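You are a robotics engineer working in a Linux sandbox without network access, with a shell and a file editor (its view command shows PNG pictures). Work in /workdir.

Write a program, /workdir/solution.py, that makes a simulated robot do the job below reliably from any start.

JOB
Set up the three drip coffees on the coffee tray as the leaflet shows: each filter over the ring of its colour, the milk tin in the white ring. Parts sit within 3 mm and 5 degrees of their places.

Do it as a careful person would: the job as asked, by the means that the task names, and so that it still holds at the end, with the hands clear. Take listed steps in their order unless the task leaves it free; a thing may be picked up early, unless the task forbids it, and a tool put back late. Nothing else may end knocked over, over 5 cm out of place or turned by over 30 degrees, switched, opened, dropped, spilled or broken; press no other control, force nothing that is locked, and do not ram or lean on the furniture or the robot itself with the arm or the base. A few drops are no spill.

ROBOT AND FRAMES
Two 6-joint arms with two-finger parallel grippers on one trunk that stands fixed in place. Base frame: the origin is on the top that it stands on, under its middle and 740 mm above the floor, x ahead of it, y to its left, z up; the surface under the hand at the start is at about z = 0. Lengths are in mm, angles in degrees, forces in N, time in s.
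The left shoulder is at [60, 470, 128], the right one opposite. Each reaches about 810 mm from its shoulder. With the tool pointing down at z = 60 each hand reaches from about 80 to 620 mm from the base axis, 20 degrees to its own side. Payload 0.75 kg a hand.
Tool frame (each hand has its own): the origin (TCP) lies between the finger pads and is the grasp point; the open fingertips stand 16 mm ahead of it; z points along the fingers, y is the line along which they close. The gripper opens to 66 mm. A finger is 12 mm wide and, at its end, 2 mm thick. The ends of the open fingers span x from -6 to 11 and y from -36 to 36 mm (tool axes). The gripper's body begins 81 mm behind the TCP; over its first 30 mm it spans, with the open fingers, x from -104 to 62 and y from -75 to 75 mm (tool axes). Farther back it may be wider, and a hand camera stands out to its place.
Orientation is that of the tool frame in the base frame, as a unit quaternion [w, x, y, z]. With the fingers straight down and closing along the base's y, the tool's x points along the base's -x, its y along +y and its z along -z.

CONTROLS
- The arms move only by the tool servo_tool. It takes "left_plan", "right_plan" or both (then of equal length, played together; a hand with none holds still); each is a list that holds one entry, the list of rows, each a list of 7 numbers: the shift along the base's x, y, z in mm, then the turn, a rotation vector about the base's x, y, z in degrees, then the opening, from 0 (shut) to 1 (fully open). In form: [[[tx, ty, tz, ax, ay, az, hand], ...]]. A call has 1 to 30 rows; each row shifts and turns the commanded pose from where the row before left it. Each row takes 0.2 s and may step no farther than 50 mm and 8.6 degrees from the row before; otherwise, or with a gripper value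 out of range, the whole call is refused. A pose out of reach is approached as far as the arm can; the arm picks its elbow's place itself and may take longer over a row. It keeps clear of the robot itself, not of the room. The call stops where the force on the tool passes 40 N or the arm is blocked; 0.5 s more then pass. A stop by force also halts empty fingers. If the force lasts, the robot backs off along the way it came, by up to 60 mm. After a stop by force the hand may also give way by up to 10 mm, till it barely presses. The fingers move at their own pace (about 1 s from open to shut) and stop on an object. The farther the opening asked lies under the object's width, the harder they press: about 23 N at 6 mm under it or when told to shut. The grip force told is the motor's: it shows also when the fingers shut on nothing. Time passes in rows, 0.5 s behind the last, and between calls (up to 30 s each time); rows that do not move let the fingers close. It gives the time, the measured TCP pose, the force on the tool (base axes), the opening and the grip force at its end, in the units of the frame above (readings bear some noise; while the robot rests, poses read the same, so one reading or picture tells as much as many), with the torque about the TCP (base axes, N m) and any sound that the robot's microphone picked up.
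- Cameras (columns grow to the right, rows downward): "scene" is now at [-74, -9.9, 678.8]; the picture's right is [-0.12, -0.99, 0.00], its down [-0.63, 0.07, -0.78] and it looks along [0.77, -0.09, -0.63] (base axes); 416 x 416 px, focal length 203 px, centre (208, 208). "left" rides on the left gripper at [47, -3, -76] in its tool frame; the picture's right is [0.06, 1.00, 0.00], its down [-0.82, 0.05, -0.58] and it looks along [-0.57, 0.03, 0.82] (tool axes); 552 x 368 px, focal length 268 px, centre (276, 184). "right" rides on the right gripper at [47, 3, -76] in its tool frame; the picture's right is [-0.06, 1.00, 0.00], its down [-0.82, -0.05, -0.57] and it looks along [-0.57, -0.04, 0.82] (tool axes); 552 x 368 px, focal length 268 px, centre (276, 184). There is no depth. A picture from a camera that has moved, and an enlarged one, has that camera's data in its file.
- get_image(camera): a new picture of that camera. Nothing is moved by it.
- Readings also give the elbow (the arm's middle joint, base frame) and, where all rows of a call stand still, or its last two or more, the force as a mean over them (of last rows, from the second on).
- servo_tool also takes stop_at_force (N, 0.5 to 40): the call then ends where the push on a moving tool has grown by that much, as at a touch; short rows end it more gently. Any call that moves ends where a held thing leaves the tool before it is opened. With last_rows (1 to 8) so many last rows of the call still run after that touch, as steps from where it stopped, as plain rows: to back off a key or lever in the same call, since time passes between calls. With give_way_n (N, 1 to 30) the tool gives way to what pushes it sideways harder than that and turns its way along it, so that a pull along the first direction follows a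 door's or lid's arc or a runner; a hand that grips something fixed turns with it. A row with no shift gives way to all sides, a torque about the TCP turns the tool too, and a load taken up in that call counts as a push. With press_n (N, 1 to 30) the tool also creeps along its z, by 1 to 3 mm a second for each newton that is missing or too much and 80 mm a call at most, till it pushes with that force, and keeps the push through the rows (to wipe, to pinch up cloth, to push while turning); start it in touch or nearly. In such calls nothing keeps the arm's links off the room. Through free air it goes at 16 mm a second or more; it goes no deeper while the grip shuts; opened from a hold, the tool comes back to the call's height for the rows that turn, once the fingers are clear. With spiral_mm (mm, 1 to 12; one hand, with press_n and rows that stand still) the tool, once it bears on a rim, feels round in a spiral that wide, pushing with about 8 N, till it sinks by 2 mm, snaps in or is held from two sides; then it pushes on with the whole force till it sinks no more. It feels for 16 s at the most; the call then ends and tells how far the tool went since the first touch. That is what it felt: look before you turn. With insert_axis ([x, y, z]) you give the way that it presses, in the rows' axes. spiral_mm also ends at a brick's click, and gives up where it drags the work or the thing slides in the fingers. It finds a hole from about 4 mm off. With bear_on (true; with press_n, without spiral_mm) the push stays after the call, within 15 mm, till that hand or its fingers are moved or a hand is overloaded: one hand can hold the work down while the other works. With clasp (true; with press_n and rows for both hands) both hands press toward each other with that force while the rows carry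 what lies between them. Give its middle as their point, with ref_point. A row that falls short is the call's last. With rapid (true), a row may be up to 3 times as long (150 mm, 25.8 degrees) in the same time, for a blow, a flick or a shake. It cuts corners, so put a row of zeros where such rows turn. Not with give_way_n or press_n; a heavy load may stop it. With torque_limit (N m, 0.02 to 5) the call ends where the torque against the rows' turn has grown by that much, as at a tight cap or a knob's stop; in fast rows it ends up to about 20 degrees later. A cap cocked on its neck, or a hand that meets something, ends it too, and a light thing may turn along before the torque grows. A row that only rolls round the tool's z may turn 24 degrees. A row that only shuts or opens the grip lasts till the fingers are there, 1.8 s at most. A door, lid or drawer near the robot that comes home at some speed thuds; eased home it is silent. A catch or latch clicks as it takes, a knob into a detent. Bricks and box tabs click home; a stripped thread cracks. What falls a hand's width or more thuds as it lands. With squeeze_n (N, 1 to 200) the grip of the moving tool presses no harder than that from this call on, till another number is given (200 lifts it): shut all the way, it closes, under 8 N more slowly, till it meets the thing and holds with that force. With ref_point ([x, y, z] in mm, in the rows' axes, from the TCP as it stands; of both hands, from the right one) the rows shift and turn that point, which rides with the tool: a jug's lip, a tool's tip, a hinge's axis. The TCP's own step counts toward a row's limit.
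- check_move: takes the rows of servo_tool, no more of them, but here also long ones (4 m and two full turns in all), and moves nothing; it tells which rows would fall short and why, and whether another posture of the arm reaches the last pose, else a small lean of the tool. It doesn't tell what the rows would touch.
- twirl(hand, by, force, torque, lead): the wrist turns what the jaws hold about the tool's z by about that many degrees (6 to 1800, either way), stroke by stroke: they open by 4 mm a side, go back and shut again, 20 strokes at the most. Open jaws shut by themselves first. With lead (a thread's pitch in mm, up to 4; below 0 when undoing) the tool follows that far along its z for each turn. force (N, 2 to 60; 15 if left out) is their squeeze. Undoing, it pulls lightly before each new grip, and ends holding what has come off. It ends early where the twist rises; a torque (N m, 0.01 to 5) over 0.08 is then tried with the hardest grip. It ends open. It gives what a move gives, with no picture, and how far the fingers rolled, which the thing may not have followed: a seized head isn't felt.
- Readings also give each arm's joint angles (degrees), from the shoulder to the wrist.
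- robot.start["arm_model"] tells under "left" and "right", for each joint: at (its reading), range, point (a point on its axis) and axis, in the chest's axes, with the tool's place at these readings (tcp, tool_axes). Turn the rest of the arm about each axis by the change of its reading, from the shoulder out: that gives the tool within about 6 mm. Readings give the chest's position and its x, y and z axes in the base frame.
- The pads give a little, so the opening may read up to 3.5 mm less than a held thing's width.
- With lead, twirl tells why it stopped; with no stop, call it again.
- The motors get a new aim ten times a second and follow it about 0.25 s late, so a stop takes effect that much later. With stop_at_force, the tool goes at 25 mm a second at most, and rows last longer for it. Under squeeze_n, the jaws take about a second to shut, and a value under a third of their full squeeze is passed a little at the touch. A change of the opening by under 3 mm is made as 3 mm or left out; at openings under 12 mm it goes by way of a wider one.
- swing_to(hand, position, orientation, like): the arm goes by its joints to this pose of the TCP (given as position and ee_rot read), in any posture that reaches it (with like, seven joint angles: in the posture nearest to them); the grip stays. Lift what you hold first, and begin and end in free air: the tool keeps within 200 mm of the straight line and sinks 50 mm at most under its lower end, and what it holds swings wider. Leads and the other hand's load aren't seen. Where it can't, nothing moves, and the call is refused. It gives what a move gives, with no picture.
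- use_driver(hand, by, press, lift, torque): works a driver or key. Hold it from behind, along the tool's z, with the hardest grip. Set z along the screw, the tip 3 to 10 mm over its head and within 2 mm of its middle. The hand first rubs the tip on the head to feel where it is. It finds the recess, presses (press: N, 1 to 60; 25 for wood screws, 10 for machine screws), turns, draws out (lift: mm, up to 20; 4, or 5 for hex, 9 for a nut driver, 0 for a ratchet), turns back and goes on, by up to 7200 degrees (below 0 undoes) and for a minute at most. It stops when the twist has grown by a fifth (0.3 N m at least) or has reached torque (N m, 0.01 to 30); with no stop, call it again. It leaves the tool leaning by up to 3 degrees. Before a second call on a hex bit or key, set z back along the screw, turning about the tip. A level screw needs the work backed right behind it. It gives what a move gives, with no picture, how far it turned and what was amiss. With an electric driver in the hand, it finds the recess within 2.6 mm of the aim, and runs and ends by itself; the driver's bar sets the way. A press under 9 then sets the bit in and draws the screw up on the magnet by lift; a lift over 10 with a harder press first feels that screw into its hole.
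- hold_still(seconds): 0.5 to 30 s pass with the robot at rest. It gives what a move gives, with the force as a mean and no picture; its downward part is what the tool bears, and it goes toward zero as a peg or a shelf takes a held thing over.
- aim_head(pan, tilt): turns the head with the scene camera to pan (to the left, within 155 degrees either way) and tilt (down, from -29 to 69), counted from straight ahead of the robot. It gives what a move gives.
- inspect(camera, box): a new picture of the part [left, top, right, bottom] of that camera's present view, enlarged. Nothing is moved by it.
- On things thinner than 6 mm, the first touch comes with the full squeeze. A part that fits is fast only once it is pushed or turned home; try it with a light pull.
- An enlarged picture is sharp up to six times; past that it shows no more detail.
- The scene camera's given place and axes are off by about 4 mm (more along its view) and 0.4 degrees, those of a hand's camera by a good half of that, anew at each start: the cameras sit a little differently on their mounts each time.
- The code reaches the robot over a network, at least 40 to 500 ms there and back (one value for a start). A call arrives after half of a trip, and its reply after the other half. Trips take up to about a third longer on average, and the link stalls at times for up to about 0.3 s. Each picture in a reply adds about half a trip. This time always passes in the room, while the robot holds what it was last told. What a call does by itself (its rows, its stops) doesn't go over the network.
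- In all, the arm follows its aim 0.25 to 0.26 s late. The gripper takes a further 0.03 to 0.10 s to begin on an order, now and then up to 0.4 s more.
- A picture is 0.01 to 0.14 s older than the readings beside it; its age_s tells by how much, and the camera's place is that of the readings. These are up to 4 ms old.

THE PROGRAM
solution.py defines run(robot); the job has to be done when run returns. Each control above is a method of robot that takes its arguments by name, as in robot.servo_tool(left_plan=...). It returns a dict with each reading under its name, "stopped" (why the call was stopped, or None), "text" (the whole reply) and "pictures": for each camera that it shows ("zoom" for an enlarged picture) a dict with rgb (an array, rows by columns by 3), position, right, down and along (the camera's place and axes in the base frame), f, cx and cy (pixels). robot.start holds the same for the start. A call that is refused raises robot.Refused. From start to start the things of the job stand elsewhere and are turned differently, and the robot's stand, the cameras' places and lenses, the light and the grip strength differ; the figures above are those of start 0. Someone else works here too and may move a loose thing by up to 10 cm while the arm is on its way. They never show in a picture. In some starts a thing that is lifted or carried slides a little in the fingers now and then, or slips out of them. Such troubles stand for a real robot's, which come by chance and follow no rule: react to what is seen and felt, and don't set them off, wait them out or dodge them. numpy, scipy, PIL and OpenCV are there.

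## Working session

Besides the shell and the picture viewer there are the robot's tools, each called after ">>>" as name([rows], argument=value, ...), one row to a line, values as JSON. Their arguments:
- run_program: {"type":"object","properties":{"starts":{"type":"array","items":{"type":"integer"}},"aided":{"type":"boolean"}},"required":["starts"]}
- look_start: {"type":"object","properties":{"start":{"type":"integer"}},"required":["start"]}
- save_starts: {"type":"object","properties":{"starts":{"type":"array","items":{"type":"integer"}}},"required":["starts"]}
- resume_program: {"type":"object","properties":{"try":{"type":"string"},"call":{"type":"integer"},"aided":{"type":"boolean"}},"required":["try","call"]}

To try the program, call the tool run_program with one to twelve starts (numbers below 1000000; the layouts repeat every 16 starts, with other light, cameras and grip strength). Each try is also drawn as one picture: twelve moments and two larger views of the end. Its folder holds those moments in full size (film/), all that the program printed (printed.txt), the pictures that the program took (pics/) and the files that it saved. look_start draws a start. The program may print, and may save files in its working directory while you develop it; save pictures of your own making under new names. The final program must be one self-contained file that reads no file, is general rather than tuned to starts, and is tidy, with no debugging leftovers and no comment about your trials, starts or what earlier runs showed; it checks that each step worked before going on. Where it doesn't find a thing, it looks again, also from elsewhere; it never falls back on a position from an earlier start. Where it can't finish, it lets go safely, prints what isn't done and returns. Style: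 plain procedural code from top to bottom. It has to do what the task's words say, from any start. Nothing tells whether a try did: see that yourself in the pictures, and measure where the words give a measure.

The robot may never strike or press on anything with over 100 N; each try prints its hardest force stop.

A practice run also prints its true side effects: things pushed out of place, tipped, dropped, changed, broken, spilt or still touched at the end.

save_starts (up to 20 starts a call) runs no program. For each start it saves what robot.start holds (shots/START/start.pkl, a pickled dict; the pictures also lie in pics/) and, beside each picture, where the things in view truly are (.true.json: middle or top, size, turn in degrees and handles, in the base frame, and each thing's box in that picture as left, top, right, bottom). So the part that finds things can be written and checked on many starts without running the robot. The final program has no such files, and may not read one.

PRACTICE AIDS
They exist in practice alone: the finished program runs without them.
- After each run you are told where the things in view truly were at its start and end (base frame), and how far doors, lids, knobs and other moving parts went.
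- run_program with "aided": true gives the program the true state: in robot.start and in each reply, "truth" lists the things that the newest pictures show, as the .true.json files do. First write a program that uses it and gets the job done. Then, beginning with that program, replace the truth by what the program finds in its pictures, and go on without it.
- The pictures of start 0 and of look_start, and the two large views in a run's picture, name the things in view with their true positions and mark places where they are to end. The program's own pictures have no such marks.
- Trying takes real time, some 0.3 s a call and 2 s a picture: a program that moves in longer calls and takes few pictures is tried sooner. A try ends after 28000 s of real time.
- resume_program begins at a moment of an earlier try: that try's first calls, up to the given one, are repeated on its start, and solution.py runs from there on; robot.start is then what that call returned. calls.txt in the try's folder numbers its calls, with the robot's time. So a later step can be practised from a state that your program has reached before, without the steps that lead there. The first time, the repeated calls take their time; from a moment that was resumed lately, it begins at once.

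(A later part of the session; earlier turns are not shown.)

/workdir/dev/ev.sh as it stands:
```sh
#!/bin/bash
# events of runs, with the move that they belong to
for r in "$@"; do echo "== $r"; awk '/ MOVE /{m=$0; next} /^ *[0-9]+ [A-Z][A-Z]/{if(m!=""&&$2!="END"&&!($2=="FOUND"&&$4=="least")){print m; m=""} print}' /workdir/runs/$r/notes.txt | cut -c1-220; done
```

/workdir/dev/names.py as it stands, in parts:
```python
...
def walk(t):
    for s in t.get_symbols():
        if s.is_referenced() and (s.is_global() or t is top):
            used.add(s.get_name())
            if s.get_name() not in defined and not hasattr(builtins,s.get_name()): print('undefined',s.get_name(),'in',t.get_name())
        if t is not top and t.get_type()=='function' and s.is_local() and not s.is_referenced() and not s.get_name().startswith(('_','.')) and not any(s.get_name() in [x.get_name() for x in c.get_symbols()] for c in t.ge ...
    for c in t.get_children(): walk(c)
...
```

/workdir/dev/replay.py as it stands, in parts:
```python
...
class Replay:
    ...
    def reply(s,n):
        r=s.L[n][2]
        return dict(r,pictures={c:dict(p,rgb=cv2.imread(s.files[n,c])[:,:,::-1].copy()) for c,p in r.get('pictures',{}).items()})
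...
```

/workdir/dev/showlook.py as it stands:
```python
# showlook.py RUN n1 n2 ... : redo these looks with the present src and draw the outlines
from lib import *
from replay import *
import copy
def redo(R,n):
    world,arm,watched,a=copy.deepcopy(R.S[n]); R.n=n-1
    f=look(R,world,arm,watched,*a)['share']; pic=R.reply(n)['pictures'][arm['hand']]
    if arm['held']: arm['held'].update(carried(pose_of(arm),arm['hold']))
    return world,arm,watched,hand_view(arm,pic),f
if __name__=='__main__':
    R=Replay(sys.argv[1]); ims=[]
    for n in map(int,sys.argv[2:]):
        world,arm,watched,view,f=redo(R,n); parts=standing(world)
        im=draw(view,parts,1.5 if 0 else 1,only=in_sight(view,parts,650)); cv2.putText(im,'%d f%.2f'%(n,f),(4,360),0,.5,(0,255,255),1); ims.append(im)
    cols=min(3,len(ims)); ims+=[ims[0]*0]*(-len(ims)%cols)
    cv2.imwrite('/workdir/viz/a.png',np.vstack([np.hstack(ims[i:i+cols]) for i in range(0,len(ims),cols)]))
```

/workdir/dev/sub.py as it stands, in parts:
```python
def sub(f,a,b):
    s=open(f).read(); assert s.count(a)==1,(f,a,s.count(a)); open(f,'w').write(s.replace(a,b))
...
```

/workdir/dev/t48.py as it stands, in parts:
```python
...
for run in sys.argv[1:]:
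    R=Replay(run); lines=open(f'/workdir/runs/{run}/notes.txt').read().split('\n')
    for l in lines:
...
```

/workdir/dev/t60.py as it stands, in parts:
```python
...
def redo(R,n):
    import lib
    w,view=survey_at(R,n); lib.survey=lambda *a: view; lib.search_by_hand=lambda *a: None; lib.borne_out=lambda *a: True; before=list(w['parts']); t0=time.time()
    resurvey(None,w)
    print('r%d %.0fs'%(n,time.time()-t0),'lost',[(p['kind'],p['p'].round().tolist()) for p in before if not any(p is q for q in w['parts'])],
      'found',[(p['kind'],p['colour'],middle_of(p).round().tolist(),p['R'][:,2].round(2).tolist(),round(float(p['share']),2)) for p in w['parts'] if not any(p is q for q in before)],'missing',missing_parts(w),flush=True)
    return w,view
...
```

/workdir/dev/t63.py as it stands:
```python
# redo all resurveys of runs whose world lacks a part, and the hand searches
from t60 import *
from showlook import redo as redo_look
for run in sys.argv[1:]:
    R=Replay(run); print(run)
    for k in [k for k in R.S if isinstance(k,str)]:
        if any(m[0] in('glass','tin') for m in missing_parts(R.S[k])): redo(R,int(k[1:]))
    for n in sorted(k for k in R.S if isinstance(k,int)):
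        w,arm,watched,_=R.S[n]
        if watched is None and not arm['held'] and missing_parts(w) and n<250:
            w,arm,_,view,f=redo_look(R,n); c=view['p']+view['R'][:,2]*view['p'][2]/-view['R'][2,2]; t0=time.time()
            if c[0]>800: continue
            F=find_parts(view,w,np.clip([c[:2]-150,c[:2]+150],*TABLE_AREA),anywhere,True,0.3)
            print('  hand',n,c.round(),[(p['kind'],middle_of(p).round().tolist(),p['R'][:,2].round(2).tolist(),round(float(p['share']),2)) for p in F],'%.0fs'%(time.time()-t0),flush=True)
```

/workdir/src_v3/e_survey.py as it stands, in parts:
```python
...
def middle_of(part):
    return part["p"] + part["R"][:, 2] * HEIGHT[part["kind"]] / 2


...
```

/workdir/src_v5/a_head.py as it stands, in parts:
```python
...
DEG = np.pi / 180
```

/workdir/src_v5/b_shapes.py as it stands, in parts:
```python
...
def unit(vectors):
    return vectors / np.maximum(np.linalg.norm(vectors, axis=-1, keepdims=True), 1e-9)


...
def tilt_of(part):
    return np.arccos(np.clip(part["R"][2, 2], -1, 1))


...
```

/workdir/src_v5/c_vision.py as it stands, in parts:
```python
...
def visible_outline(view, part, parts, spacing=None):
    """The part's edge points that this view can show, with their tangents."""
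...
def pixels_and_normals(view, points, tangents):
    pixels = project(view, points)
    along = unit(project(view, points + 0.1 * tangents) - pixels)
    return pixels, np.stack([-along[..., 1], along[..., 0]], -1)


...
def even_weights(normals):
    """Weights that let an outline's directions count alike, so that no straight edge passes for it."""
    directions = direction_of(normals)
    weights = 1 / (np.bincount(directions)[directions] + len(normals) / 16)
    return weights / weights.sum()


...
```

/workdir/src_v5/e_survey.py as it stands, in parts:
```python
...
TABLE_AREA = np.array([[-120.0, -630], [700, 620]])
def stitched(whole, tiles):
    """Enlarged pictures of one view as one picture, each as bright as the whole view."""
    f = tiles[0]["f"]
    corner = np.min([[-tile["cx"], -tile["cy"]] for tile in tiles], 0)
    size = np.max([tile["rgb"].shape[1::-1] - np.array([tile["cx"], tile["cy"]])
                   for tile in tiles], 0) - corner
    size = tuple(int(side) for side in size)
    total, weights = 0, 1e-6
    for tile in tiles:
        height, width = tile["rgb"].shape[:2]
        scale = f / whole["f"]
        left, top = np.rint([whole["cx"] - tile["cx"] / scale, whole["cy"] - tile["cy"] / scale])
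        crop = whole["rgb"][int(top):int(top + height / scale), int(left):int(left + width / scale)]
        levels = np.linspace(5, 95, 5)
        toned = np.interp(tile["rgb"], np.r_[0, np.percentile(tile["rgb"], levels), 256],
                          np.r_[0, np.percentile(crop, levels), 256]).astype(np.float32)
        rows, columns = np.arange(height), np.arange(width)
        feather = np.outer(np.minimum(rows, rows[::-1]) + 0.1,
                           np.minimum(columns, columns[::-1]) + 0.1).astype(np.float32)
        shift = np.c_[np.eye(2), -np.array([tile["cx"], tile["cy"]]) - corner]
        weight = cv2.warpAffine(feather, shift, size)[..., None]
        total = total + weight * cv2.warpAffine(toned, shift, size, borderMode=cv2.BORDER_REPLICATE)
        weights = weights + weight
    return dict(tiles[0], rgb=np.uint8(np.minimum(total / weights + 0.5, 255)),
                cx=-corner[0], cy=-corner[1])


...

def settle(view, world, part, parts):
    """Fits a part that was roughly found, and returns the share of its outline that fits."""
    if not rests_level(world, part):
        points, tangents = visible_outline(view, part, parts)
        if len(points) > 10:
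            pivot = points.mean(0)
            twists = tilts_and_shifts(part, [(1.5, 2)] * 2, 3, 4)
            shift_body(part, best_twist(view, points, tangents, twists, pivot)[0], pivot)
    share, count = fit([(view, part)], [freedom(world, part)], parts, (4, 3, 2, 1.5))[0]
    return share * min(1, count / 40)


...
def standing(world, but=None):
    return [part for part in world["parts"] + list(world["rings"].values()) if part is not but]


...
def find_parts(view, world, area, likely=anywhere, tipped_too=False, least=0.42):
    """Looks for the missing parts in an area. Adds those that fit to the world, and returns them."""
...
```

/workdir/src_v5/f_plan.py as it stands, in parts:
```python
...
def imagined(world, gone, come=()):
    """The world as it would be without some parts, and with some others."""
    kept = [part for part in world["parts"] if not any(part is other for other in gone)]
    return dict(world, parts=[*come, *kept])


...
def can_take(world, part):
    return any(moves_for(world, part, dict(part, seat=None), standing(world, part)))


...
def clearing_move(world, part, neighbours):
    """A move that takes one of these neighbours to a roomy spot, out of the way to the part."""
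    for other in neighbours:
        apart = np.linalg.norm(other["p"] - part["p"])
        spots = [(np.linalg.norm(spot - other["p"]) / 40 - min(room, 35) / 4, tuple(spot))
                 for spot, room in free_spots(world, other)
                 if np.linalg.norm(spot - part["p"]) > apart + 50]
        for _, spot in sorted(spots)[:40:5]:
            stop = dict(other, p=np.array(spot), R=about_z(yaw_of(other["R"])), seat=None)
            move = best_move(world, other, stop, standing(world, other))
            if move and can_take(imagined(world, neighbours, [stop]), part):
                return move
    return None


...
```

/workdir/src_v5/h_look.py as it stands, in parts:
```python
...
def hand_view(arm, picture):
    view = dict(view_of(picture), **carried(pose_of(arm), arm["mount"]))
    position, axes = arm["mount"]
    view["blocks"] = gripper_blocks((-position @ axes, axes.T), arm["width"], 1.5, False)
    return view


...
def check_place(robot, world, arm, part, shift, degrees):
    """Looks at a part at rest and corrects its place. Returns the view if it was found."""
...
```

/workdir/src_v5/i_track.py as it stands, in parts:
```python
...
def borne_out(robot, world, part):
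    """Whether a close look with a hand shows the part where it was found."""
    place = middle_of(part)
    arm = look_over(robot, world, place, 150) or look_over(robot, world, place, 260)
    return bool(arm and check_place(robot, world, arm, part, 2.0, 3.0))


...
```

View /workdir/viz/a.png

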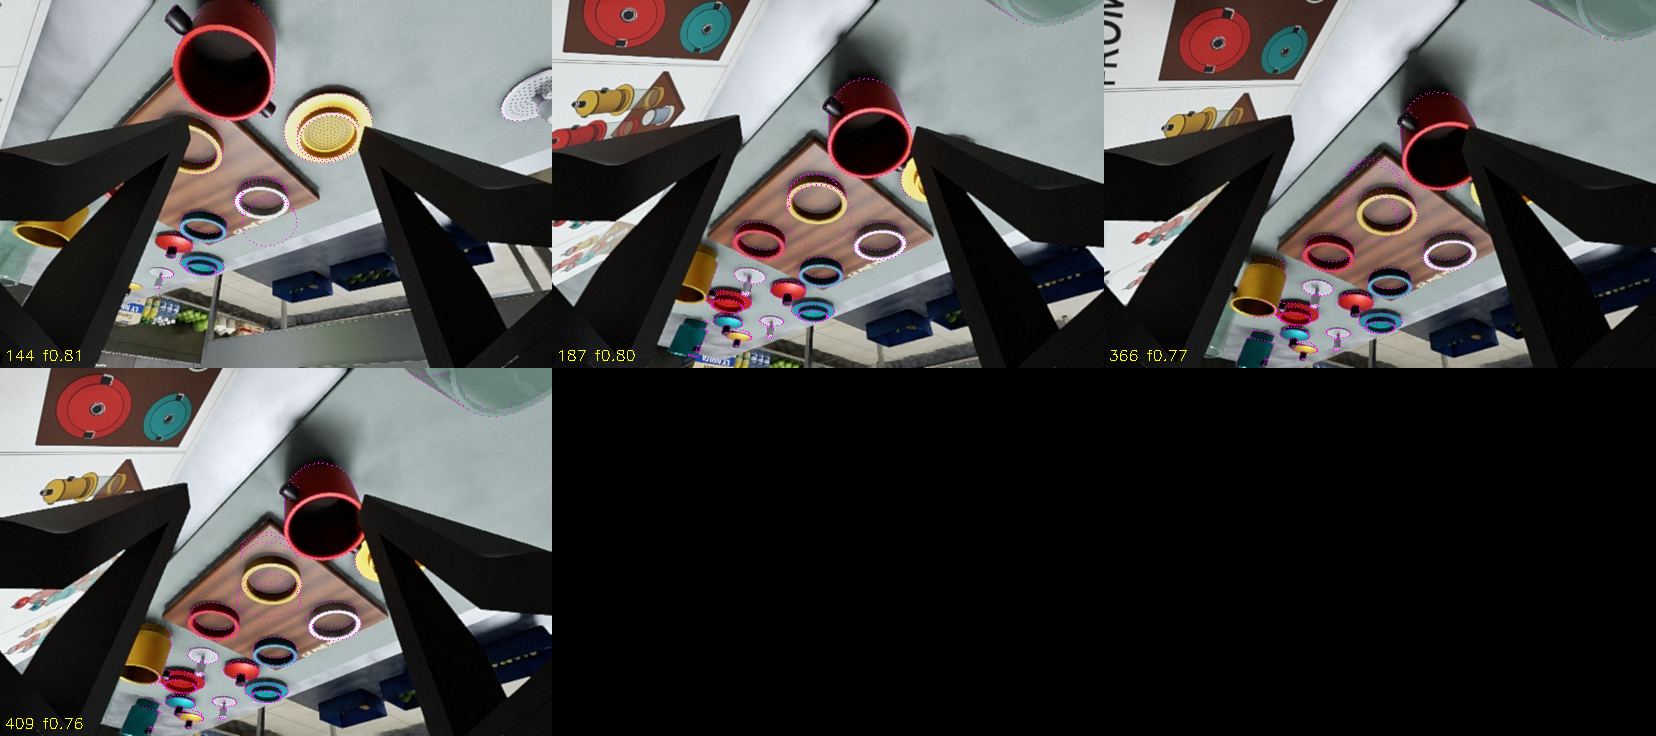

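```bash
cd /workdir/dev; cat sub.py; cat t14.py | head -40; cat t72.py
cat > /tmp/e1.py <<'EOF'
from sub import *
sub('../src/e_survey.py','''def settle(view, world, part, parts):
    """Fits a part that was roughly found, and returns the share of its outline that fits."""
''','''def borrowed(view, part, parts):
    """The share of a find's outline that runs along the outlines of the known parts."""
    pixels, normals = pixels_and_normals(view, *visible_outline(view, part, parts))
    taken = np.zeros(len(pixels), bool)
    ray = unit(middle_of(part) - view["p"])
    for other in parts:
        if np.linalg.norm(np.cross(ray, middle_of(other) - view["p"])) < 110:
            theirs, across = pixels_and_normals(view, *visible_outline(view, other, parts))
            apart = pixels[:, None] - theirs
            taken |= ((np.linalg.norm(apart, axis=2) < 4) & (np.abs(np.sum(apart * across, 2)) < 1.5)
                      & (np.abs(normals @ across.T) > 0.92)).any(1)
    return taken @ even_weights(normals) if taken.any() else 0


def settle(view, world, part, parts):
    """Fits a part that was roughly found, and returns the share of its outline that fits."""
''')
EOF
python /tmp/e1.py 2>&1 || (cp /tmp/e1.py ./e1.py && python e1.py; rm e1.py)
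cat > t73.py <<'EOF'
# borrowed share for the watched part in check_place looks (true and false), by run
from showlook import *
for run in sys.argv[1:]:
    R=Replay(run); out=[]
    lines=open(f'/workdir/runs/{run}/notes.txt').read().split('\n')
    for n in sorted(k for k in R.S if isinstance(k,int)):
        w,arm,watched,a=R.S[n]
        if watched is None or arm['held'] or watched.get('ring') or (run.endswith('130') and (watched['kind']!='tin' or n>420)): continue
        w,arm,watched,a=copy.deepcopy(R.S[n]); R.n=n-1
        v=check_place(R,w,arm,watched,*a); view=hand_view(arm,R.reply(n)['pictures'][arm['hand']])
        out.append('%d %s t%.0f %.2f-%.2f'%(n,watched['kind'],tilt_of(watched)/DEG,watched['share'],borrowed(view,watched,standing(w,watched))))
    print(run,' | '.join(out),flush=True)
EOF
OMP_NUM_THREADS=1 python t73.py 024_start130 024_start111 024_start113 024_start124
```

```text
def sub(f,a,b):
    s=open(f).read(); assert s.count(a)==1,(f,a,s.count(a)); open(f,'w').write(s.replace(a,b))
def between(f,start,end,b):
    s=open(f).read(); i=s.index(start); j=s.index(end,i) if end else len(s); open(f,'w').write(s[:i]+b+s[j:])
exec(open('dev/lib.py').read()); exec(open('dev/data.py').read())
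import time
def do(s):
    L=log_of(s); truth=truth_parts(things_of(L)); t0=time.time()
    whole=L[0][1]['pictures']['scene']; tiles=[r['pictures']['zoom'] for t,r in L if t=='tile']
    world={'head':view_of(whole),'whole':whole,'lost':[]}; view=view_of(stitched(whole,tiles)); p0,R0=view['p'].copy(),view['R'].copy()
    world['rings'],world['tray']=find_rings(view,[]); world['mat']=find_mat(view,world['tray']); world['parts']=[]
    refine_head(view,world,False); world['mat']=find_mat(view,world['tray'])
    find_parts(view,world,WORK_AREA)
    refine_head(view,world,False); world['mat']=find_mat(view,world['tray']); refine_head(view,world,True); t1=time.time()
    A=[];B=[];M=[]
    for p in world['parts']+list(world['rings'].values()):
        c=[t for t in truth if t['kind']==p['kind'] and t['colour']==p['colour']]
        if not c: continue
        t=min(c,key=lambda t:np.linalg.norm(middle_of(t)-middle_of(p))); M.append((p,t))
    A=np.array([middle_of(p) for p,t in M]);B=np.array([middle_of(t) for p,t in M])
    ok=np.linalg.norm(A-B,axis=1)<15; X=np.c_[np.tile([1,0],ok.sum()),np.tile([0,1],ok.sum()),np.c_[-A[ok,1],A[ok,0]].ravel()]
    k=np.linalg.lstsq(X,(B-A)[ok,:2].ravel(),rcond=None)[0]; E=B-A-np.c_[k[0]-k[2]*A[:,1],k[1]+k[2]*A[:,0],0*A[:,0]]
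    print(s,'n',len(world['parts']),'t %.0f'%(t1-t0),'minshare %.2f'%min(p['share'] for p in world['parts']),'cam',view['p']-p0,turn_of(view['R']@R0.T)/DEG,'med',np.median(abs(E),0))
    for (p,t),e in zip(M,E):
        tilt=np.degrees(np.arccos(min(1,p['R'][2,2]))); dy=(np.degrees(np.arctan2(p['R'][1,0],p['R'][0,0])-np.arctan2(t['R'][1,0],t['R'][0,0]))+90)%180-90
        if np.linalg.norm(e[:2])>1.8 or abs(e[2])>2 or abs(tilt-t.get('tilt',0))>3 or (p['kind']=='chamber' and abs(dy)>3): print('   ',p['kind'],p['colour'],p['p'],'e',e,'tilt %.0f/%d'%(tilt,t.get('tilt',0)),'dyaw %.0f'%dy,'%.2f'%p.get('share',0))
    cv2.imwrite(f'viz/d{s}.png',draw(view,world['parts']+list(world['rings'].values())+[world['mat']],1))
    pickle.dump({k:v for k,v in world.items()},open(f'/tmp/world{s}.pkl','wb'))
for s in (eval(sys.argv[1]) if len(sys.argv)>1 else range(16)): do(s)
from t60 import *
from showlook import redo as redo_look
from t66 import apply,name
def plan(w,n=3):
    w['leaflet']=find_leaflet(w['head']) if 'head' in w else w['leaflet']
    for k in range(n):
        m=next_move(w)
        if m is None: print('   NONE'); break
        print('   ',name(m['part']),m['goal'].get('ring') or m['goal']['p'].round(),m['hand'],round(m['lean']/DEG),round(m['cost']),flush=True); apply(w,m)
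if sys.argv[1]=='a':
    R=Replay('023_start111'); w,view=redo(R,397); plan(w,1)
    w,arm,_,view,f=redo_look(R,451); c=np.array([540,262]); t0=time.time()
    F=find_parts(view,w,np.clip([c-150,c+150],*TABLE_AREA),anywhere,True,0.3); print([(p['kind'],middle_of(p).round().tolist(),p['R'][:,2].round(2).tolist(),round(float(p['share']),2)) for p in F],time.time()-t0); plan(w,1)
else:
    R=Replay('023_start113'); head=survey_at(R,173)[0]['head']
    for n in (247,302):
        w,arm,_,view,f=redo_look(R,n); w['head']=head; plan(w)
Traceback (most recent call last):
  File "/tmp/e1.py", line 1, in <module>
    from sub import *
ModuleNotFoundError: No module named 'sub'
024_start130 90 tin t13 0.89-0.00 | 144 tin t26 0.43-0.22 | 146 tin t34 0.52-0.12 | 183 tin t28 0.27-0.05 | 187 tin t30 0.45-0.46 | 189 tin t29 0.36-0.14 | 227 tin t32 0.38-0.32 | 231 tin t30 0.39-0.44 | 235 tin t52 0.54-0.51 | 237 tin t52 0.28-0.06 | 277 tin t3 0.56-0.49 | 281 tin t3 0.15-0.05 | 320 tin t48 0.51-0.65 | 324 tin t48 0.21-0.01 | 366 tin t4 0.72-0.55 | 368 tin t20 0.51-0.25 | 405 tin t34 0.26-0.02 | 409 tin t6 0.61-0.47
024_start111 29 tin t13 0.86-0.00 | 53 glass t0 0.71-0.00 | 76 glass t0 0.12-0.01 | 125 glass t0 0.76-0.00 | 127 glass t0 0.72-0.00 | 151 glass t0 0.75-0.01 | 175 plate t0 0.83-0.00 | 199 plate t0 0.81-0.00 | 222 plate t0 0.85-0.00 | 243 chamber t0 0.86-0.00 | 268 chamber t0 0.93-0.01 | 292 chamber t0 0.84-0.00 | 318 disc t0 0.93-0.00 | 352 disc t0 0.82-0.00 | 388 disc t0 0.95-0.00 | 420 lid t0 0.76-0.00 | 449 lid t0 0.77-0.00 | 474 lid t15 0.73-0.00
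024_start113 29 plate t1 0.88-0.00 | 31 chamber t0 0.95-0.02 | 47 chamber t0 0.87-0.00 | 49 lid t0 0.74-0.00 | 65 lid t0 0.78-0.02 | 70 lid t0 0.88-0.00 | 86 lid t0 0.88-0.00 | 88 lid t19 0.70-0.00 | 103 lid t2 0.78-0.04 | 105 lid t0 0.90-0.00 | 121 lid t1 0.89-0.00 | 124 tin t0 0.81-0.01 | 172 tin t0 0.85-0.01 | 196 glass t0 0.65-0.02 | 219 glass t0 0.73-0.00 | 243 glass t0 0.73-0.00 | 265 plate t19 0.82-0.00 | 288 plate t0 0.85-0.00 | 312 plate t0 0.88-0.00 | 332 chamber t0 0.95-0.00 | 353 chamber t0 0.93-0.00 | 375 chamber t0 0.84-0.00 | 394 disc t0 0.92-0.00 | 428 disc t11 0.83-0.00 | 460 disc t0 0.96-0.00 | 490 lid t0 0.84-0.00 | 514 lid t0 0.78-0.00 | 540 lid t0 0.89-0.00
024_start124 30 lid t0 0.77-0.00 | 47 lid t2 0.73-0.00 | 49 tin t0 0.65-0.00 | 73 glass t0 0.58-0.00 | 96 glass t10 0.65-0.00 | 119 glass t0 0.70-0.02 | 141 plate t14 0.78-0.00 | 166 plate t0 0.72-0.00 | 190 plate t0 0.76-0.00 | 227 chamber t0 0.80-0.02 | 252 chamber t0 0.58-0.00 | 276 chamber t0 0.69-0.00 | 300 disc t2 0.63-0.00 | 360 disc t0 0.00-0.00 | 409 disc t0 0.58-0.00 | 440 disc t0 0.94-0.00 | 471 disc t0 0.86-0.00 | 506 lid t15 0.73-0.00 | 535 lid t0 0.74-0.00 | 558 lid t0 0.73-0.00
```

```bash
cd /workdir/dev; cat > e1.py <<'EOF'
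from sub import *
sub('../src/e_survey.py','''    """Fits a part that was roughly found, and returns the share of its outline that fits."""
''','''    """Fits a part that was roughly found. Returns the share of its outline on edges of its own."""
''')
sub('../src/e_survey.py','''    return share * min(1, count / 40)
''','''    return (share - borrowed(view, part, parts)) * min(1, count / 40)
''')
sub('../src/i_track.py','''    return bool(arm and check_place(robot, world, arm, part, 2.0, 3.0))
''','''    view = arm and check_place(robot, world, arm, part, 2.0, 3.0)
    return bool(view) and part["share"] - borrowed(view, part, standing(world, part)) > 0.4
''')
sub('../src/f_plan.py','''    for other in neighbours:
        apart''','''    for other in [other for other in neighbours if other.get("cleared", 0) < 2]:
        apart''')
sub('../src/f_plan.py','''            if move and can_take(imagined(world, neighbours, [stop]), part):
''','''            if move and can_take(imagined(world, neighbours, [stop]), part):
                other["cleared"] = other.get("cleared", 0) + 1
''')
EOF
python e1.py; rm e1.py; cd /workdir; (OMP_NUM_THREADS=1 python dev/t14.py "range(0,8)" > /tmp/a.txt 2>&1 &  OMP_NUM_THREADS=1 python dev/t14.py "range(8,16)" > /tmp/b.txt 2>&1; wait); cut -c1-130 /tmp/a.txt /tmp/b.txt
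```

```text
0 n 16 t 10 minshare 0.70 cam [ 2.11  5.81 -4.94] [-0.52  0.19  0.  ] med [0.12 0.12 0.16]
1 n 16 t 10 minshare 0.61 cam [ 0.11 -0.1   0.12] [ 0.01  0.01 -0.  ] med [0.27 0.15 0.04]
2 n 16 t 10 minshare 0.57 cam [ 0.66  3.38 -8.5 ] [-0.3   0.06  0.  ] med [0.21 0.14 0.11]
    chamber teal [ 509.45 -433.28    3.05] e [-1.26  1.44  1.77] tilt 13/13 dyaw 1 0.82
3 n 16 t 9 minshare 0.70 cam [-0.36 -1.38 -5.2 ] [ 0.12 -0.03 -0.  ] med [0.09 0.11 0.13]
4 n 16 t 9 minshare 0.61 cam [-3.14  0.93  2.8 ] [-0.08 -0.28  0.  ] med [0.14 0.06 0.13]
5 n 16 t 9 minshare 0.54 cam [ 0.78  1.21 -1.46] [-0.11  0.07 -0.  ] med [0.2  0.12 0.04]
6 n 16 t 10 minshare 0.68 cam [-1.12 -0.19 -3.77] [ 0.02 -0.1  -0.  ] med [0.1  0.09 0.09]
7 n 16 t 9 minshare 0.62 cam [1.8  2.93 3.47] [-0.26  0.16  0.  ] med [0.22 0.1  0.1 ]
8 n 16 t 10 minshare 0.68 cam [-2.63 -2.19 -8.24] [ 0.2  -0.24 -0.  ] med [0.14 0.13 0.14]
9 n 16 t 10 minshare 0.72 cam [ 3.83  3.25 -3.67] [-0.29  0.34 -0.  ] med [0.18 0.11 0.11]
10 n 16 t 9 minshare 0.72 cam [-0.53  1.14 -5.93] [-0.1  -0.05  0.  ] med [0.21 0.18 0.13]
11 n 16 t 9 minshare 0.66 cam [ 0.38  1.87 -2.11] [-0.17  0.03 -0.  ] med [0.27 0.2  0.04]
12 n 16 t 10 minshare 0.70 cam [ 0.2   1.24 -1.74] [-0.11  0.02  0.  ] med [0.09 0.07 0.07]
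13 n 16 t 10 minshare 0.66 cam [ 3.36 -0.21 -1.26] [ 0.02  0.3  -0.  ] med [0.31 0.22 0.13]
    plate gold [670.37 -35.51   4.85] e [-1.67  0.03  2.04] tilt 17/18 dyaw -21 0.88
14 n 16 t 10 minshare 0.71 cam [ 1.5  -1.33 -4.95] [ 0.12  0.13 -0.  ] med [0.53 0.32 0.13]
15 n 16 t 9 minshare 0.65 cam [-2.29 -1.11  0.92] [ 0.1 -0.2 -0. ] med [0.23 0.11 0.11]
```

```bash
cd /workdir/dev; cat > t74.py <<'EOF'
# redo a few resurveys and hand searches of the run in which the tin was gone
from t60 import *
from showlook import redo as redo_look
R=Replay('024_start130')
for n in (104,147,369): redo(R,n)
for n in (140,142,185,225,229,233,274,318,363,407):
    w,arm,_,view,f=redo_look(R,n); c=view['p']+view['R'][:,2]*view['p'][2]/-view['R'][2,2]; t0=time.time()
    c=np.array([470,20]) if n!=140 else c
    F=find_parts(view,w,np.clip([c[:2]-150,c[:2]+150],*TABLE_AREA),anywhere,True,0.2)
    print('  hand',n,c.round(),[(p['kind'],middle_of(p).round().tolist(),p['R'][:,2].round(2).tolist(),round(float(p['share']),2)) for p in F],'%.0fs'%(time.time()-t0),flush=True)
EOF
export OMP_NUM_THREADS=1; (python t74.py > /tmp/a.txt 2>&1; python t72.py a >> /tmp/a.txt 2>&1) & python t63.py 022_start0 022_start1 022_start2 022_start5 023_start113 024_start113 > /tmp/b.txt 2>&1; wait; cut -c1-260 /tmp/a.txt /tmp/b.txt
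```

```text
r104 18s lost [] found [] missing [('tin', None)]
r147 17s lost [('tin', [526.0, 35.0, 30.0])] found [] missing [('tin', None)]
r369 21s lost [('tin', [405.0, 56.0, 9.0])] found [] missing [('tin', None)]
  hand 140 [815. 216.   0.] [('tin', [673.0, 148.0, 35.0], [0.16, 0.21, 0.97], 0.39)] 2s
  hand 142 [470  20] [('tin', [454.0, 124.0, 34.0], [-0.0, 0.0, 1.0], 0.3)] 12s
  hand 185 [470  20] [('tin', [415.0, 55.0, 64.0], [-0.18, 0.46, 0.87], 0.38)] 11s
  hand 225 [470  20] [('tin', [365.0, 88.0, 37.0], [-0.15, 0.12, 0.98], 0.33)] 12s
  hand 229 [470  20] [('tin', [320.0, -133.0, 23.0], [-0.1, -0.2, 0.97], 0.37)] 11s
  hand 233 [470  20] [('tin', [369.0, -62.0, 34.0], [0.12, 0.01, 0.99], 0.31)] 12s
  hand 274 [470  20] [('tin', [405.0, -14.0, 52.0], [0.18, -0.13, 0.97], 0.46)] 12s
  hand 318 [470  20] [('tin', [363.0, 93.0, 31.0], [-0.03, 0.21, 0.98], 0.52)] 12s
  hand 363 [470  20] [('tin', [362.0, 94.0, 36.0], [-0.03, -0.11, 0.99], 0.47)] 12s
  hand 407 [470  20] [('tin', [436.0, 71.0, 57.0], [0.02, 0.21, 0.98], 0.33)] 12s
r397 90s lost [] found [('chamber', 'red', [593.0, 314.0, 44.0], [0.02, -0.26, 0.96], 1.02)] missing []
    chR red left 40 7
[('chamber', [594.0, 314.0, 44.0], [0.02, -0.27, 0.96], 0.66)] 25.590595960617065
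    chR red left 40 7
022_start0
r37 12s lost [] found [('tin', None, [402.0, 350.0, 33.0], [-0.7, 0.71, 0.0], 1.19)] missing []
r133 15s lost [] found [('glass', None, [404.0, -379.0, 35.0], [-0.62, -0.78, 0.11], 0.91)] missing []
022_start1
r36 10s lost [] found [('tin', None, [399.0, 193.0, 32.0], [-0.52, 0.85, 0.01], 1.13)] missing []
r107 12s lost [] found [] missing [('glass', None)]
  hand 142 [678. 165.   0.] [] 8s
  hand 146 [ 570. -239.    0.] [('glass', [420.0, -203.0, 56.0], [1.0, 0.03, 0.04], 0.34)] 14s
  hand 148 [656.  65.   0.] [('glass', [682.0, 126.0, 40.0], [-0.02, -0.04, 1.0], 0.51)] 9s
  hand 150 [767.  65.   0.] [('glass', [683.0, 154.0, 40.0], [-0.02, 0.01, 1.0], 0.49)] 5s
  hand 155 [693. 172.   0.] [('glass', [694.0, 309.0, 25.0], [-0.49, 0.87, -0.03], 0.38)] 8s
  hand 157 [442. 129.   0.] [('glass', [363.0, 241.0, 35.0], [-0.0, 1.0, 0.05], 0.39)] 14s
  hand 162 [ 762. -173.    0.] [('glass', [676.0, -166.0, 46.0], [0.39, 0.16, 0.91], 0.45)] 5s
022_start2
r38 9s lost [] found [('tin', None, [578.0, 214.0, 33.0], [-0.63, 0.78, 0.01], 1.03)] missing []
r132 14s lost [] found [('glass', None, [379.0, -293.0, 36.0], [-0.53, -0.84, 0.12], 0.56)] missing []
022_start5
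r35 14s lost [] found [('tin', None, [420.0, 324.0, 32.0], [-0.62, 0.78, 0.0], 1.17)] missing []
r99 23s lost [] found [('glass', None, [432.0, -373.0, 48.0], [0.0, 0.0, 1.0], 0.76)] missing []
023_start113
r173 46s lost [] found [('glass', None, [315.0, -275.0, 27.0], [-0.04, 1.0, 0.05], 0.74)] missing []
r265 50s lost [] found [('glass', None, [315.0, -275.0, 27.0], [-0.04, 1.0, 0.05], 0.61)] missing []
  hand 16 [ 576. -239.    0.] [] 3s
  hand 18 [657.  66.   0.] [('plate', [506.0, 44.0, 16.0], [0.0, -0.0, 1.0], 0.78)] 2s
  hand 20 [775.  74.   0.] [] 1s
  hand 215 [722.   8.   0.] [('glass', [693.0, 132.0, 44.0], [0.16, 0.01, 0.99], 0.44)] 7s
  hand 218 [508.  -1.   0.] [('glass', [584.0, -38.0, 48.0], [0.16, -0.05, 0.99], 0.42)] 13s
  hand 224 [487.  -1.   0.] [('glass', [549.0, -15.0, 76.0], [0.52, -0.02, 0.86], 0.58)] 13s
  hand 229 [ 450. -369.    0.] [('glass', [552.0, -481.0, 55.0], [0.54, -0.18, 0.83], 0.42)] 14s
  hand 233 [765.  69.   0.] [('glass', [638.0, 183.0, 48.0], [-0.0, -0.0, 1.0], 0.43)] 5s
  hand 236 [702. 178.   0.] [('glass', [644.0, 96.0, 41.0], [-0.8, -0.54, 0.27], 0.38)] 7s
  hand 238 [447. 132.   0.] [('glass', [367.0, 244.0, 35.0], [-0.01, 1.0, 0.05], 0.41)] 13s
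  hand 241 [ 767. -168.    0.] [('glass', [675.0, -147.0, 52.0], [-0.38, -0.09, 0.92], 0.36)] 4s
  hand 243 [ 699. -450.    0.] [('glass', [687.0, -418.0, 51.0], [-0.46, 0.03, 0.89], 0.35)] 7s
  hand 245 [ 472. -410.    0.] [('glass', [367.0, -466.0, 35.0], [-0.0, -0.97, 0.25], 0.47)] 12s
024_start113
r137 3s lost [] found [('tin', None, [404.0, 144.0, 34.0], [-0.0, 0.0, 1.0], 0.94)] missing []
  hand 16 [498. 139.   0.] [('plate', [507.0, 45.0, 17.0], [-0.0, 0.0, 1.0], 0.84)] 3s
  hand 18 [ 557. -120.    0.] [('plate', [545.0, 24.0, 16.0], [0.18, -0.18, 0.97], 0.51)] 4s
  hand 22 [ 576. -236.    0.] [] 3s
  hand 24 [657.  66.   0.] [('plate', [506.0, 44.0, 16.0], [0.0, -0.0, 1.0], 0.78)] 2s
  hand 26 [765.  67.   0.] [] 1s
```

```bash
cd /workdir/dev; ./ev.sh 022_start1 | sed -n 1,40p | cut -c1-170
```

```text
== 022_start1
 13 FOUND 16 least 0.59
 35 FORGET tin: [421.3 164.1  32.1]
 35 LAID tin: [409. 184.  43.] [-0.5  0.8  0.4]
 35 RESURVEY
 70 FOUND []
 70 FOUND [('tin:', [399.0, 193.0, 32.0], [-0.52, 0.85, 0.01], 0.99)]
 70 TRUTH tin: None
 70 MOVE t80 tin: [413. 170.  32.] -> [446. 146.  13.] left lean 72 take 162 put -24 cost 27
 91 RESULT tin: [446. 146.  34.] tilt 0 None
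106 SOUND crash
106 FORGET glass: [579.  204.6  35.4]
106 LAID glass: [569. 242.  45.] [-0.3  0.9  0.2]
106 RESURVEY
140 FOUND []
140 FOUND []
140 HANDSEARCH [('glass', None)]
142 FOUND []
150 FOUND [('glass:', [478.0, 78.0, 33.0], [-0.72, 0.69, 0.09], 0.55)]
153 AGAIN glass: 0.30>0.30 [0. 0. 0.] [0. 0. 0.]
153 FORGET glass: [506.9  50.2  29.3]
155 FOUND []
157 FOUND [('glass:', [369.0, 56.0, 37.0], [0.78, 0.62, -0.09], 0.53)]
159 AGAIN glass: 0.21>0.21 [0. 0. 0.] [0. 0. 0.]
159 FORGET glass: [337.8  30.8  40.8]
162 FOUND [('glass:', [683.0, -79.0, 33.0], [0.72, -0.69, -0.02], 0.53)]
164 AGAIN glass: 0.40>0.40 [0. 0. 0.] [0. 0. 0.]
164 TRUTH glass: None
164 NOPLAN
179 FORGET chamber:gold [ 450.7 -316.    40.1]
179 LAID chamber:gold [ 432. -293.   48.] [-0.6  0.8  0.2]
179 RESURVEY
214 FOUND []
214 FOUND [('chamber:gold', [441.0, -292.0, 36.0], [-0.53, 0.8, 0.27], 0.76)]
216 DOUBT glass: [655.3 -52.   33.7]
216 AGAIN chamber:gold 0.53>0.84 [-3.5  4.   4.5] [6.8 3.2 4.3]
216 TRUTH glass: None
216 TRUTH chamber:gold ([438.0, -290.0, 40.0], 71, 68.0)
216 MOVE t436 chamber:gold [ 455. -311.   30.] -> [ 608. -322.   19.] right lean 88 take 128 put 24 cost 13
219 DOUBT glass: [655.3 -52.   33.7]
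```

```bash
cd /workdir/runs; for r in 01[3-9]* 020* 023* 024*; do [ -f $r/notes.txt ] && awk -v r=$r '/ MOVE /{m=$0} /left the tool|slipped out|didn.t come up/{ if(m!=last){print r, "|", substr(m,1,110); last=m; c=0; on=1} } on&&/FORGET/&&c==0{print "      ",$0; c=1} on&&/FOUND \[\(/{print "      ",substr($0,1,130); on=0}' $r/notes.txt; done | grep -v "^018" | cut -c1-150
```

```text
014_start12 |  57 MOVE t109 glass: [ 366. -405.    8.] -> teal right lean 24 take 0 put 0 cost 2
014_start13 | 401 MOVE t812 disc: [ 612. -350.    8.] -> red right lean 8 take 0 put 0 cost 0
014_start6 | 333 MOVE t686 disc: [ 581. -272.    8.] -> red right lean 14 take 0 put 0 cost 1
017_start8 | 341 MOVE t596 chamber:red [385. 137.   8.] -> red left lean 36 take 24 put -10 cost 5
       356 FORGET chamber:red [386.3 137.8 118.2]
020_start104 | 359 MOVE t732 disc: [660. 295.   8.] -> gold left lean 24 take 0 put 0 cost 4
       375 FORGET disc: [647.  298.2 159.8]
       397 FOUND [('disc:', [651.0, 297.0, 8.0], [0.0, 0.0, 1.0], np.float64(0.81))]
020_start107 |  37 MOVE t77 plate:gold [484. -28.  22.] -> [486. 235.   8.] left lean 28 take -24 put 0 cost 12
        58 FORGET plate:gold [483.9 -28.9  39. ]
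        73 FOUND [('plate:gold', [484.0, -29.0, 22.0], [-0.0, -0.0, 1.0], np.float64(0.71))]
020_start107 | 169 MOVE t363 tin: [372. 339.   8.] -> white left lean 32 take 0 put 0 cost 3
       187 FORGET tin: [371.6 340.4 105.5]
       201 FOUND [('glass:', [359.0, 228.0, 8.0], [0.0, -0.0, 1.0], np.float64(0.5))]
020_start108 | 156 MOVE t308 plate:gold [503. 144.   8.] -> gold left lean 14 take 0 put 0 cost 1
       172 FORGET plate:gold [506.3 145.5 107.9]
       188 FOUND [('plate:gold', [506.0, 149.0, 8.0], [-0.0, -0.0, 1.0], np.float64(0.72))]
020_start111 |  39 MOVE t82 tin: [331. 325.   7.] -> white left lean 28 take 12 put 0 cost 3
        52 FORGET tin: [327.5 323.3  91. ]
        74 FOUND [('glass:', [398.0, 309.0, 8.0], [0.0, 0.0, 1.0], np.float64(0.59))]
023_start111 | 160 MOVE t346 plate:gold [504. 142.   8.] -> gold left lean 14 take 0 put 0 cost 1
       177 FORGET plate:gold [506.1 140.   81.7]
       226 FOUND [('plate:gold', [503.0, 142.0, 17.0], [-0.0, -0.0, 1.0], 0.8)]
023_start111 | 228 MOVE t440 plate:gold [503. 142.   8.] -> gold left lean 14 take 0 put 0 cost 1
       240 FORGET plate:gold [502.2 141.8 101.7]
       289 FOUND [('plate:gold', [498.0, 144.0, 17.0], [-0.0, -0.0, 1.0], 0.97)]
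023_start111 | 380 MOVE t710 chamber:red [540. 264.   8.] -> red left lean 40 take 0 put 0 cost 6
       394 FORGET chamber:red [537.8 262.3 212.6]
       443 FOUND [('chamber:red', [618.0, 322.0, 34.0], [-0.98, -0.2, 0.07], 0.7)]
023_start113 | 156 MOVE t298 glass: [ 361. -386.    8.] -> red right lean 0 take 0 put 0 cost 0
       170 FORGET glass: [ 358.5 -384.3   88.4]
       206 FOUND [('glass:', [415.0, 24.0, 36.0], [0.01, -1.0, 0.02], 0.49)]
023_start116 | 234 MOVE t414 plate:gold [500.  95.   8.] -> gold left lean 24 take 0 put 0 cost 2
       249 FORGET plate:gold [500.3  95.   28.8]
       304 FOUND [('plate:gold', [499.0, 95.0, 17.0], [-0.0, -0.0, 1.0], 0.88)]
023_start117 |  13 MOVE t6 lid:teal [326. 270.   6.] -> [483. -16.  22.] left lean 28 take -36 put 0 cost 16
        30 FORGET lid:teal [327.1 267.2  89.6]
        66 FOUND [('lid:teal', [299.0, 275.0, 15.0], [-0.0, -0.0, 1.0], 0.9)]
023_start120 | 375 MOVE t686 disc: [657. 291.   8.] -> gold left lean 24 take 0 put 0 cost 4
       390 FORGET disc: [648.1 293.8 151.8]
       426 FOUND [('disc:', [651.0, 294.0, 24.0], [0.0, 0.0, 1.0], 0.89)]
024_start113 | 121 MOVE t240 tin: [412. 144.   8.] -> white left lean 48 take -16 put 0 cost 12
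       134 FORGET tin: [410.8 143.4  57.4]
       170 FOUND [('tin:', [404.0, 144.0, 34.0], [-0.0, 0.0, 1.0], 0.94)]
024_start124 | 296 MOVE t503 disc: [ 606. -306.    8.] -> teal right lean 32 take 0 put 0 cost 10
       309 FORGET disc: [ 606.4 -304.9  115.7]
       358 FOUND [('disc:', [609.0, -301.0, 24.0], [-0.0, 0.0, 1.0], 1.08)]
024_start125 | 370 MOVE t634 disc: [ 497. -229.    8.] -> teal right lean 28 take 16 put 0 cost 6
       383 FORGET disc: [ 461.5 -245.5  145.9]
       432 FOUND [('disc:', [472.0, -239.0, 32.0], [0.33, 0.12, 0.94], 0.91)]
024_start130 |  86 MOVE t190 tin: [674. 253.   5.] -> white left lean 40 take 0 put 0 cost 8
       101 FORGET tin: [669.8 252.7  58.3]
       142 FOUND [('tin:', [517.0, 56.0, 64.0], [-0.25, 0.36, 0.9], 0.64)]
```

```bash
cd /workdir; cat dev/build.sh; cat > dev/lint.py <<'EOF'
import ast,sys,glob,re,collections
src=''.join(open(f).read() for f in sorted(glob.glob('/workdir/src/[a-y]_*.py'))); tree=ast.parse(src)
uses=collections.Counter(n.id for n in ast.walk(tree) if isinstance(n,ast.Name) and isinstance(n.ctx,ast.Load))
for node in tree.body:
    names=[node.name] if isinstance(node,ast.FunctionDef) else [n.id for t in getattr(node,'targets',[]) for n in ast.walk(t) if isinstance(n,ast.Name)]
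    for n in names:
        if not uses[n]: print('unused',n)
defs=collections.Counter(n.name for n in tree.body if isinstance(n,ast.FunctionDef))
print('dups',[k for k,v in defs.items() if v>1])
for f in tree.body:
    if isinstance(f,ast.FunctionDef):
        loads={n.id for n in ast.walk(f) if isinstance(n,ast.Name) and isinstance(n.ctx,ast.Load)}
        stores={n.id for n in ast.walk(f) if isinstance(n,ast.Name) and isinstance(n.ctx,ast.Store)}|{a.arg for a in f.args.args}
        if stores-loads-{'_'}: print('local unused',f.name,stores-loads-{'_'})
        if stores&set(defs): print('shadows',f.name,stores&set(defs))
W=int(sys.argv[1]) if len(sys.argv)>1 else 110
for fn in sorted(glob.glob('/workdir/src/[a-y]_*.py')):
    L=[(i+1,len(l.rstrip())) for i,l in enumerate(open(fn)) if len(l.rstrip())>W]
    if L: print(fn[13:],len(L),L if len(L)<25 else '')
print('no docstring',[f.name for f in tree.body if isinstance(f,ast.FunctionDef) and not ast.get_docstring(f) and f.end_lineno-f.lineno>5])
EOF
python dev/lint.py 110; python dev/lint.py 100 | grep "\.py" | cut -c1-30
```

```text
#!/bin/bash
# dev/build.sh [extra files]: solution.py = src parts + extras
cd /workdir
cat src/[a-y]_*.py "$@" > solution.py
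python3 -m py_compile solution.py && echo built $(wc -l < solution.py) lines
dups []
shadows outline {'run'}
shadows inverse {'raised'}
shadows likeness {'take'}
shadows moves_for {'release', 'take', 'put'}
shadows can_carry {'putting'}
shadows stop_at {'swing'}
shadows parking_move {'guesses'}
shadows lying_stops {'swing'}
shadows fetching_move {'search'}
f_plan.py 7 [(60, 118), (186, 111), (202, 112), (212, 113), (231, 112), (249, 117), (302, 119)]
i_track.py 3 [(69, 112), (70, 122), (136, 119)]
j_job.py 2 [(42, 113), (88, 112)]
no docstring ['note_reading', 'run']
b_shapes.py 1 [(121, 106)]
c_vision.py 3 [(65, 101), (77,
d_arm.py 5 [(27, 102), (92, 10
e_survey.py 9 [(184, 102), (20
f_plan.py 19 [(60, 118), (72, 
g_motion.py 4 [(5, 102), (28, 
h_look.py 6 [(10, 102), (42, 1
i_track.py 7 [(4, 105), (7, 10
j_job.py 12 [(39, 102), (42, 1
```

```bash
cd /workdir; awk 'length($0)>104{print FILENAME":"FNR": "$0}' src/[a-y]_*.py
```

```text
src/b_shapes.py:121:             points.append(np.c_[r * np.cos(around), r * np.sin(around), np.full(16, z)] @ axes.T + origin)
src/d_arm.py:114:                          [[-3.4, 33, 7.6], [-11.6, 33, -40.5]], [[8.3, 40.6, 10.5], [17.4, 38.7, -16.6]]])
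src/e_survey.py:206:     return twist_grid(*[(np.r_[way, 0, 0, 0] * step, count) for way, (step, count) in zip(np.eye(3), shifts)],
src/e_survey.py:339:         total = sum(cv2.warpAffine(scores, np.c_[np.eye(2), -offset[::-1] / SCAN_STEP], scores.shape[::-1])
src/f_plan.py:60:               for foot, half in ((SHOULDER["left"] - 40 * UP, 90), (SHOULDER["right"] - 40 * UP, 90), (POST_TOP, 60))]
src/f_plan.py:135:     poses = [backed_off(pose, share * BACK_OFF) for share in (0, 0.2, 0.5, 1)] + [shifted(pose, rise * UP)]
src/f_plan.py:186:         for last in [(turned + np.pi / 2) % np.pi - np.pi / 2] if part["kind"] == "chamber" else SWERVES[3:-3]:
src/f_plan.py:202:                 yield effort + 6 * last ** 2, lean, top_heading(part) + roll, heading_of(hand, goal["p"]) + last
src/f_plan.py:212:              for effort, lean, take, put in (side_grips if is_fallen(part) else upright_grips)(part, goal, hand)]
src/f_plan.py:231:                 hand, gripping(part, lean, take), LIFT + depth_of(part), wide, [part] + under, near_part, world)
src/f_plan.py:249:     return [(start[0] + share * (end[0] - start[0]), about_z(angles[0]) @ turn(angles[1:4]) @ pointing(angles[4], 0))
src/f_plan.py:278:         corners = [start, raised(hand, start, height, drawn_in), raised(hand, end, height, drawn_in), end]
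src/f_plan.py:302:                  shifted(putting, move["rise"] * UP), grip_of(move["part"], move["lean"])[2], others, load) is not None
src/f_plan.py:346:               if other["ring"] != goal["ring"] or other["kind"] not in (goal["kind"], goal["seat"]["kind"])]
src/f_plan.py:380:                for other in world["parts"] + [dict(part, p=np.full(3, 1e4))] if other is not part) - size
src/f_plan.py:419:                 + max(0, 35 - room) / 6 + np.linalg.norm(spot - part["p"]) / 300, second, tuple(spot), room)
src/f_plan.py:525:         if (is_fallen(part) or part["p"][2] > TRAY_TOP - 5) and (move := parking_move(world, part, goal)):
src/g_motion.py:28:     arm["read"] = np.array(reply[hand + "_position"], float), Rotation.from_quat([x, y, z, w]).as_matrix()
src/h_look.py:42:     return np.array([twist_between(pose, true_pose(arm["hand"], arm["q"], arm["errors"] + step)) / step.sum()
src/h_look.py:97:     twists = twist_grid((np.r_[x, 0, 0, 0], 10), (np.r_[z, 0, 0, 0], 12), (np.r_[0, 0, 0, 2 * DEG * y], 10))
src/h_look.py:202:     return leaned(hand, (position, pointing(heading + swerve * DEG, max(0, distance - 400) / 4 * DEG)), 20)
src/i_track.py:4:     """Marks where the head's picture has changed, but for the known parts, and where parts were lost."""
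src/i_track.py:69:         old, new = ([rings[colour]["p"] for colour in ("white", "red")] for rings in (world["rings"], found[0]))
src/i_track.py:70:         twist = np.r_[found[1]["p"] - world["tray"]["p"], turn_of(aligning(unit(old[0] - old[1]), unit(new[0] - new[1])))]
src/i_track.py:122:         search(robot, world, view, np.clip([place[:2] - 150, place[:2] + 150], *TABLE_AREA), anywhere, 0.5)
src/i_track.py:136:         if share < (0.2 if part.get("ring") else 0.35) if count > 25 else part.get("doubted") and not part.get("ring"):
src/j_job.py:42:     if not (follow(robot, arm, [backed_off(pose, 16)]) and ease_to(robot, arm, pose, PINCH, pose[1][:, 2], 1.3)):
src/j_job.py:87:             points, margins = robot_points(hand, [pose, backed_off(pose, 20)], grip_of(goal, move["lean"])[4])
src/j_job.py:88:             if (clearance(points, margins, others, [world["leaflet"]]).min() > -2 and reach_left(hand, pose) > 0
src/j_job.py:112:             arrived = ease_to(robot, arm, shifted(pose, stop_at_height * UP), arm["hold"][0], -UP, tolerance,
src/j_job.py:156:         stop = setting_down(dict(part, p=spot, R=np.eye(3), seat=None, ring=None), move["lean"], azimuth)
src/j_job.py:160:         if putting(world, arm, aside) is not None and put(robot, world, arm, aside, anyhow=True) is None:
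src/j_job.py:171:         part.update({key: goal_of(world, part["kind"], goal["ring"])[key] for key in ("p", "seat", "ring")})
src/j_job.py:224:     faults = [f"there is no {goal['kind']} at the {goal['ring']} ring" for goal in open_goals(world, COUNT)]
src/j_job.py:227:     print("Not done: " + "; ".join(faults) + "." if faults else "The three coffees and the tin are set up.")
```

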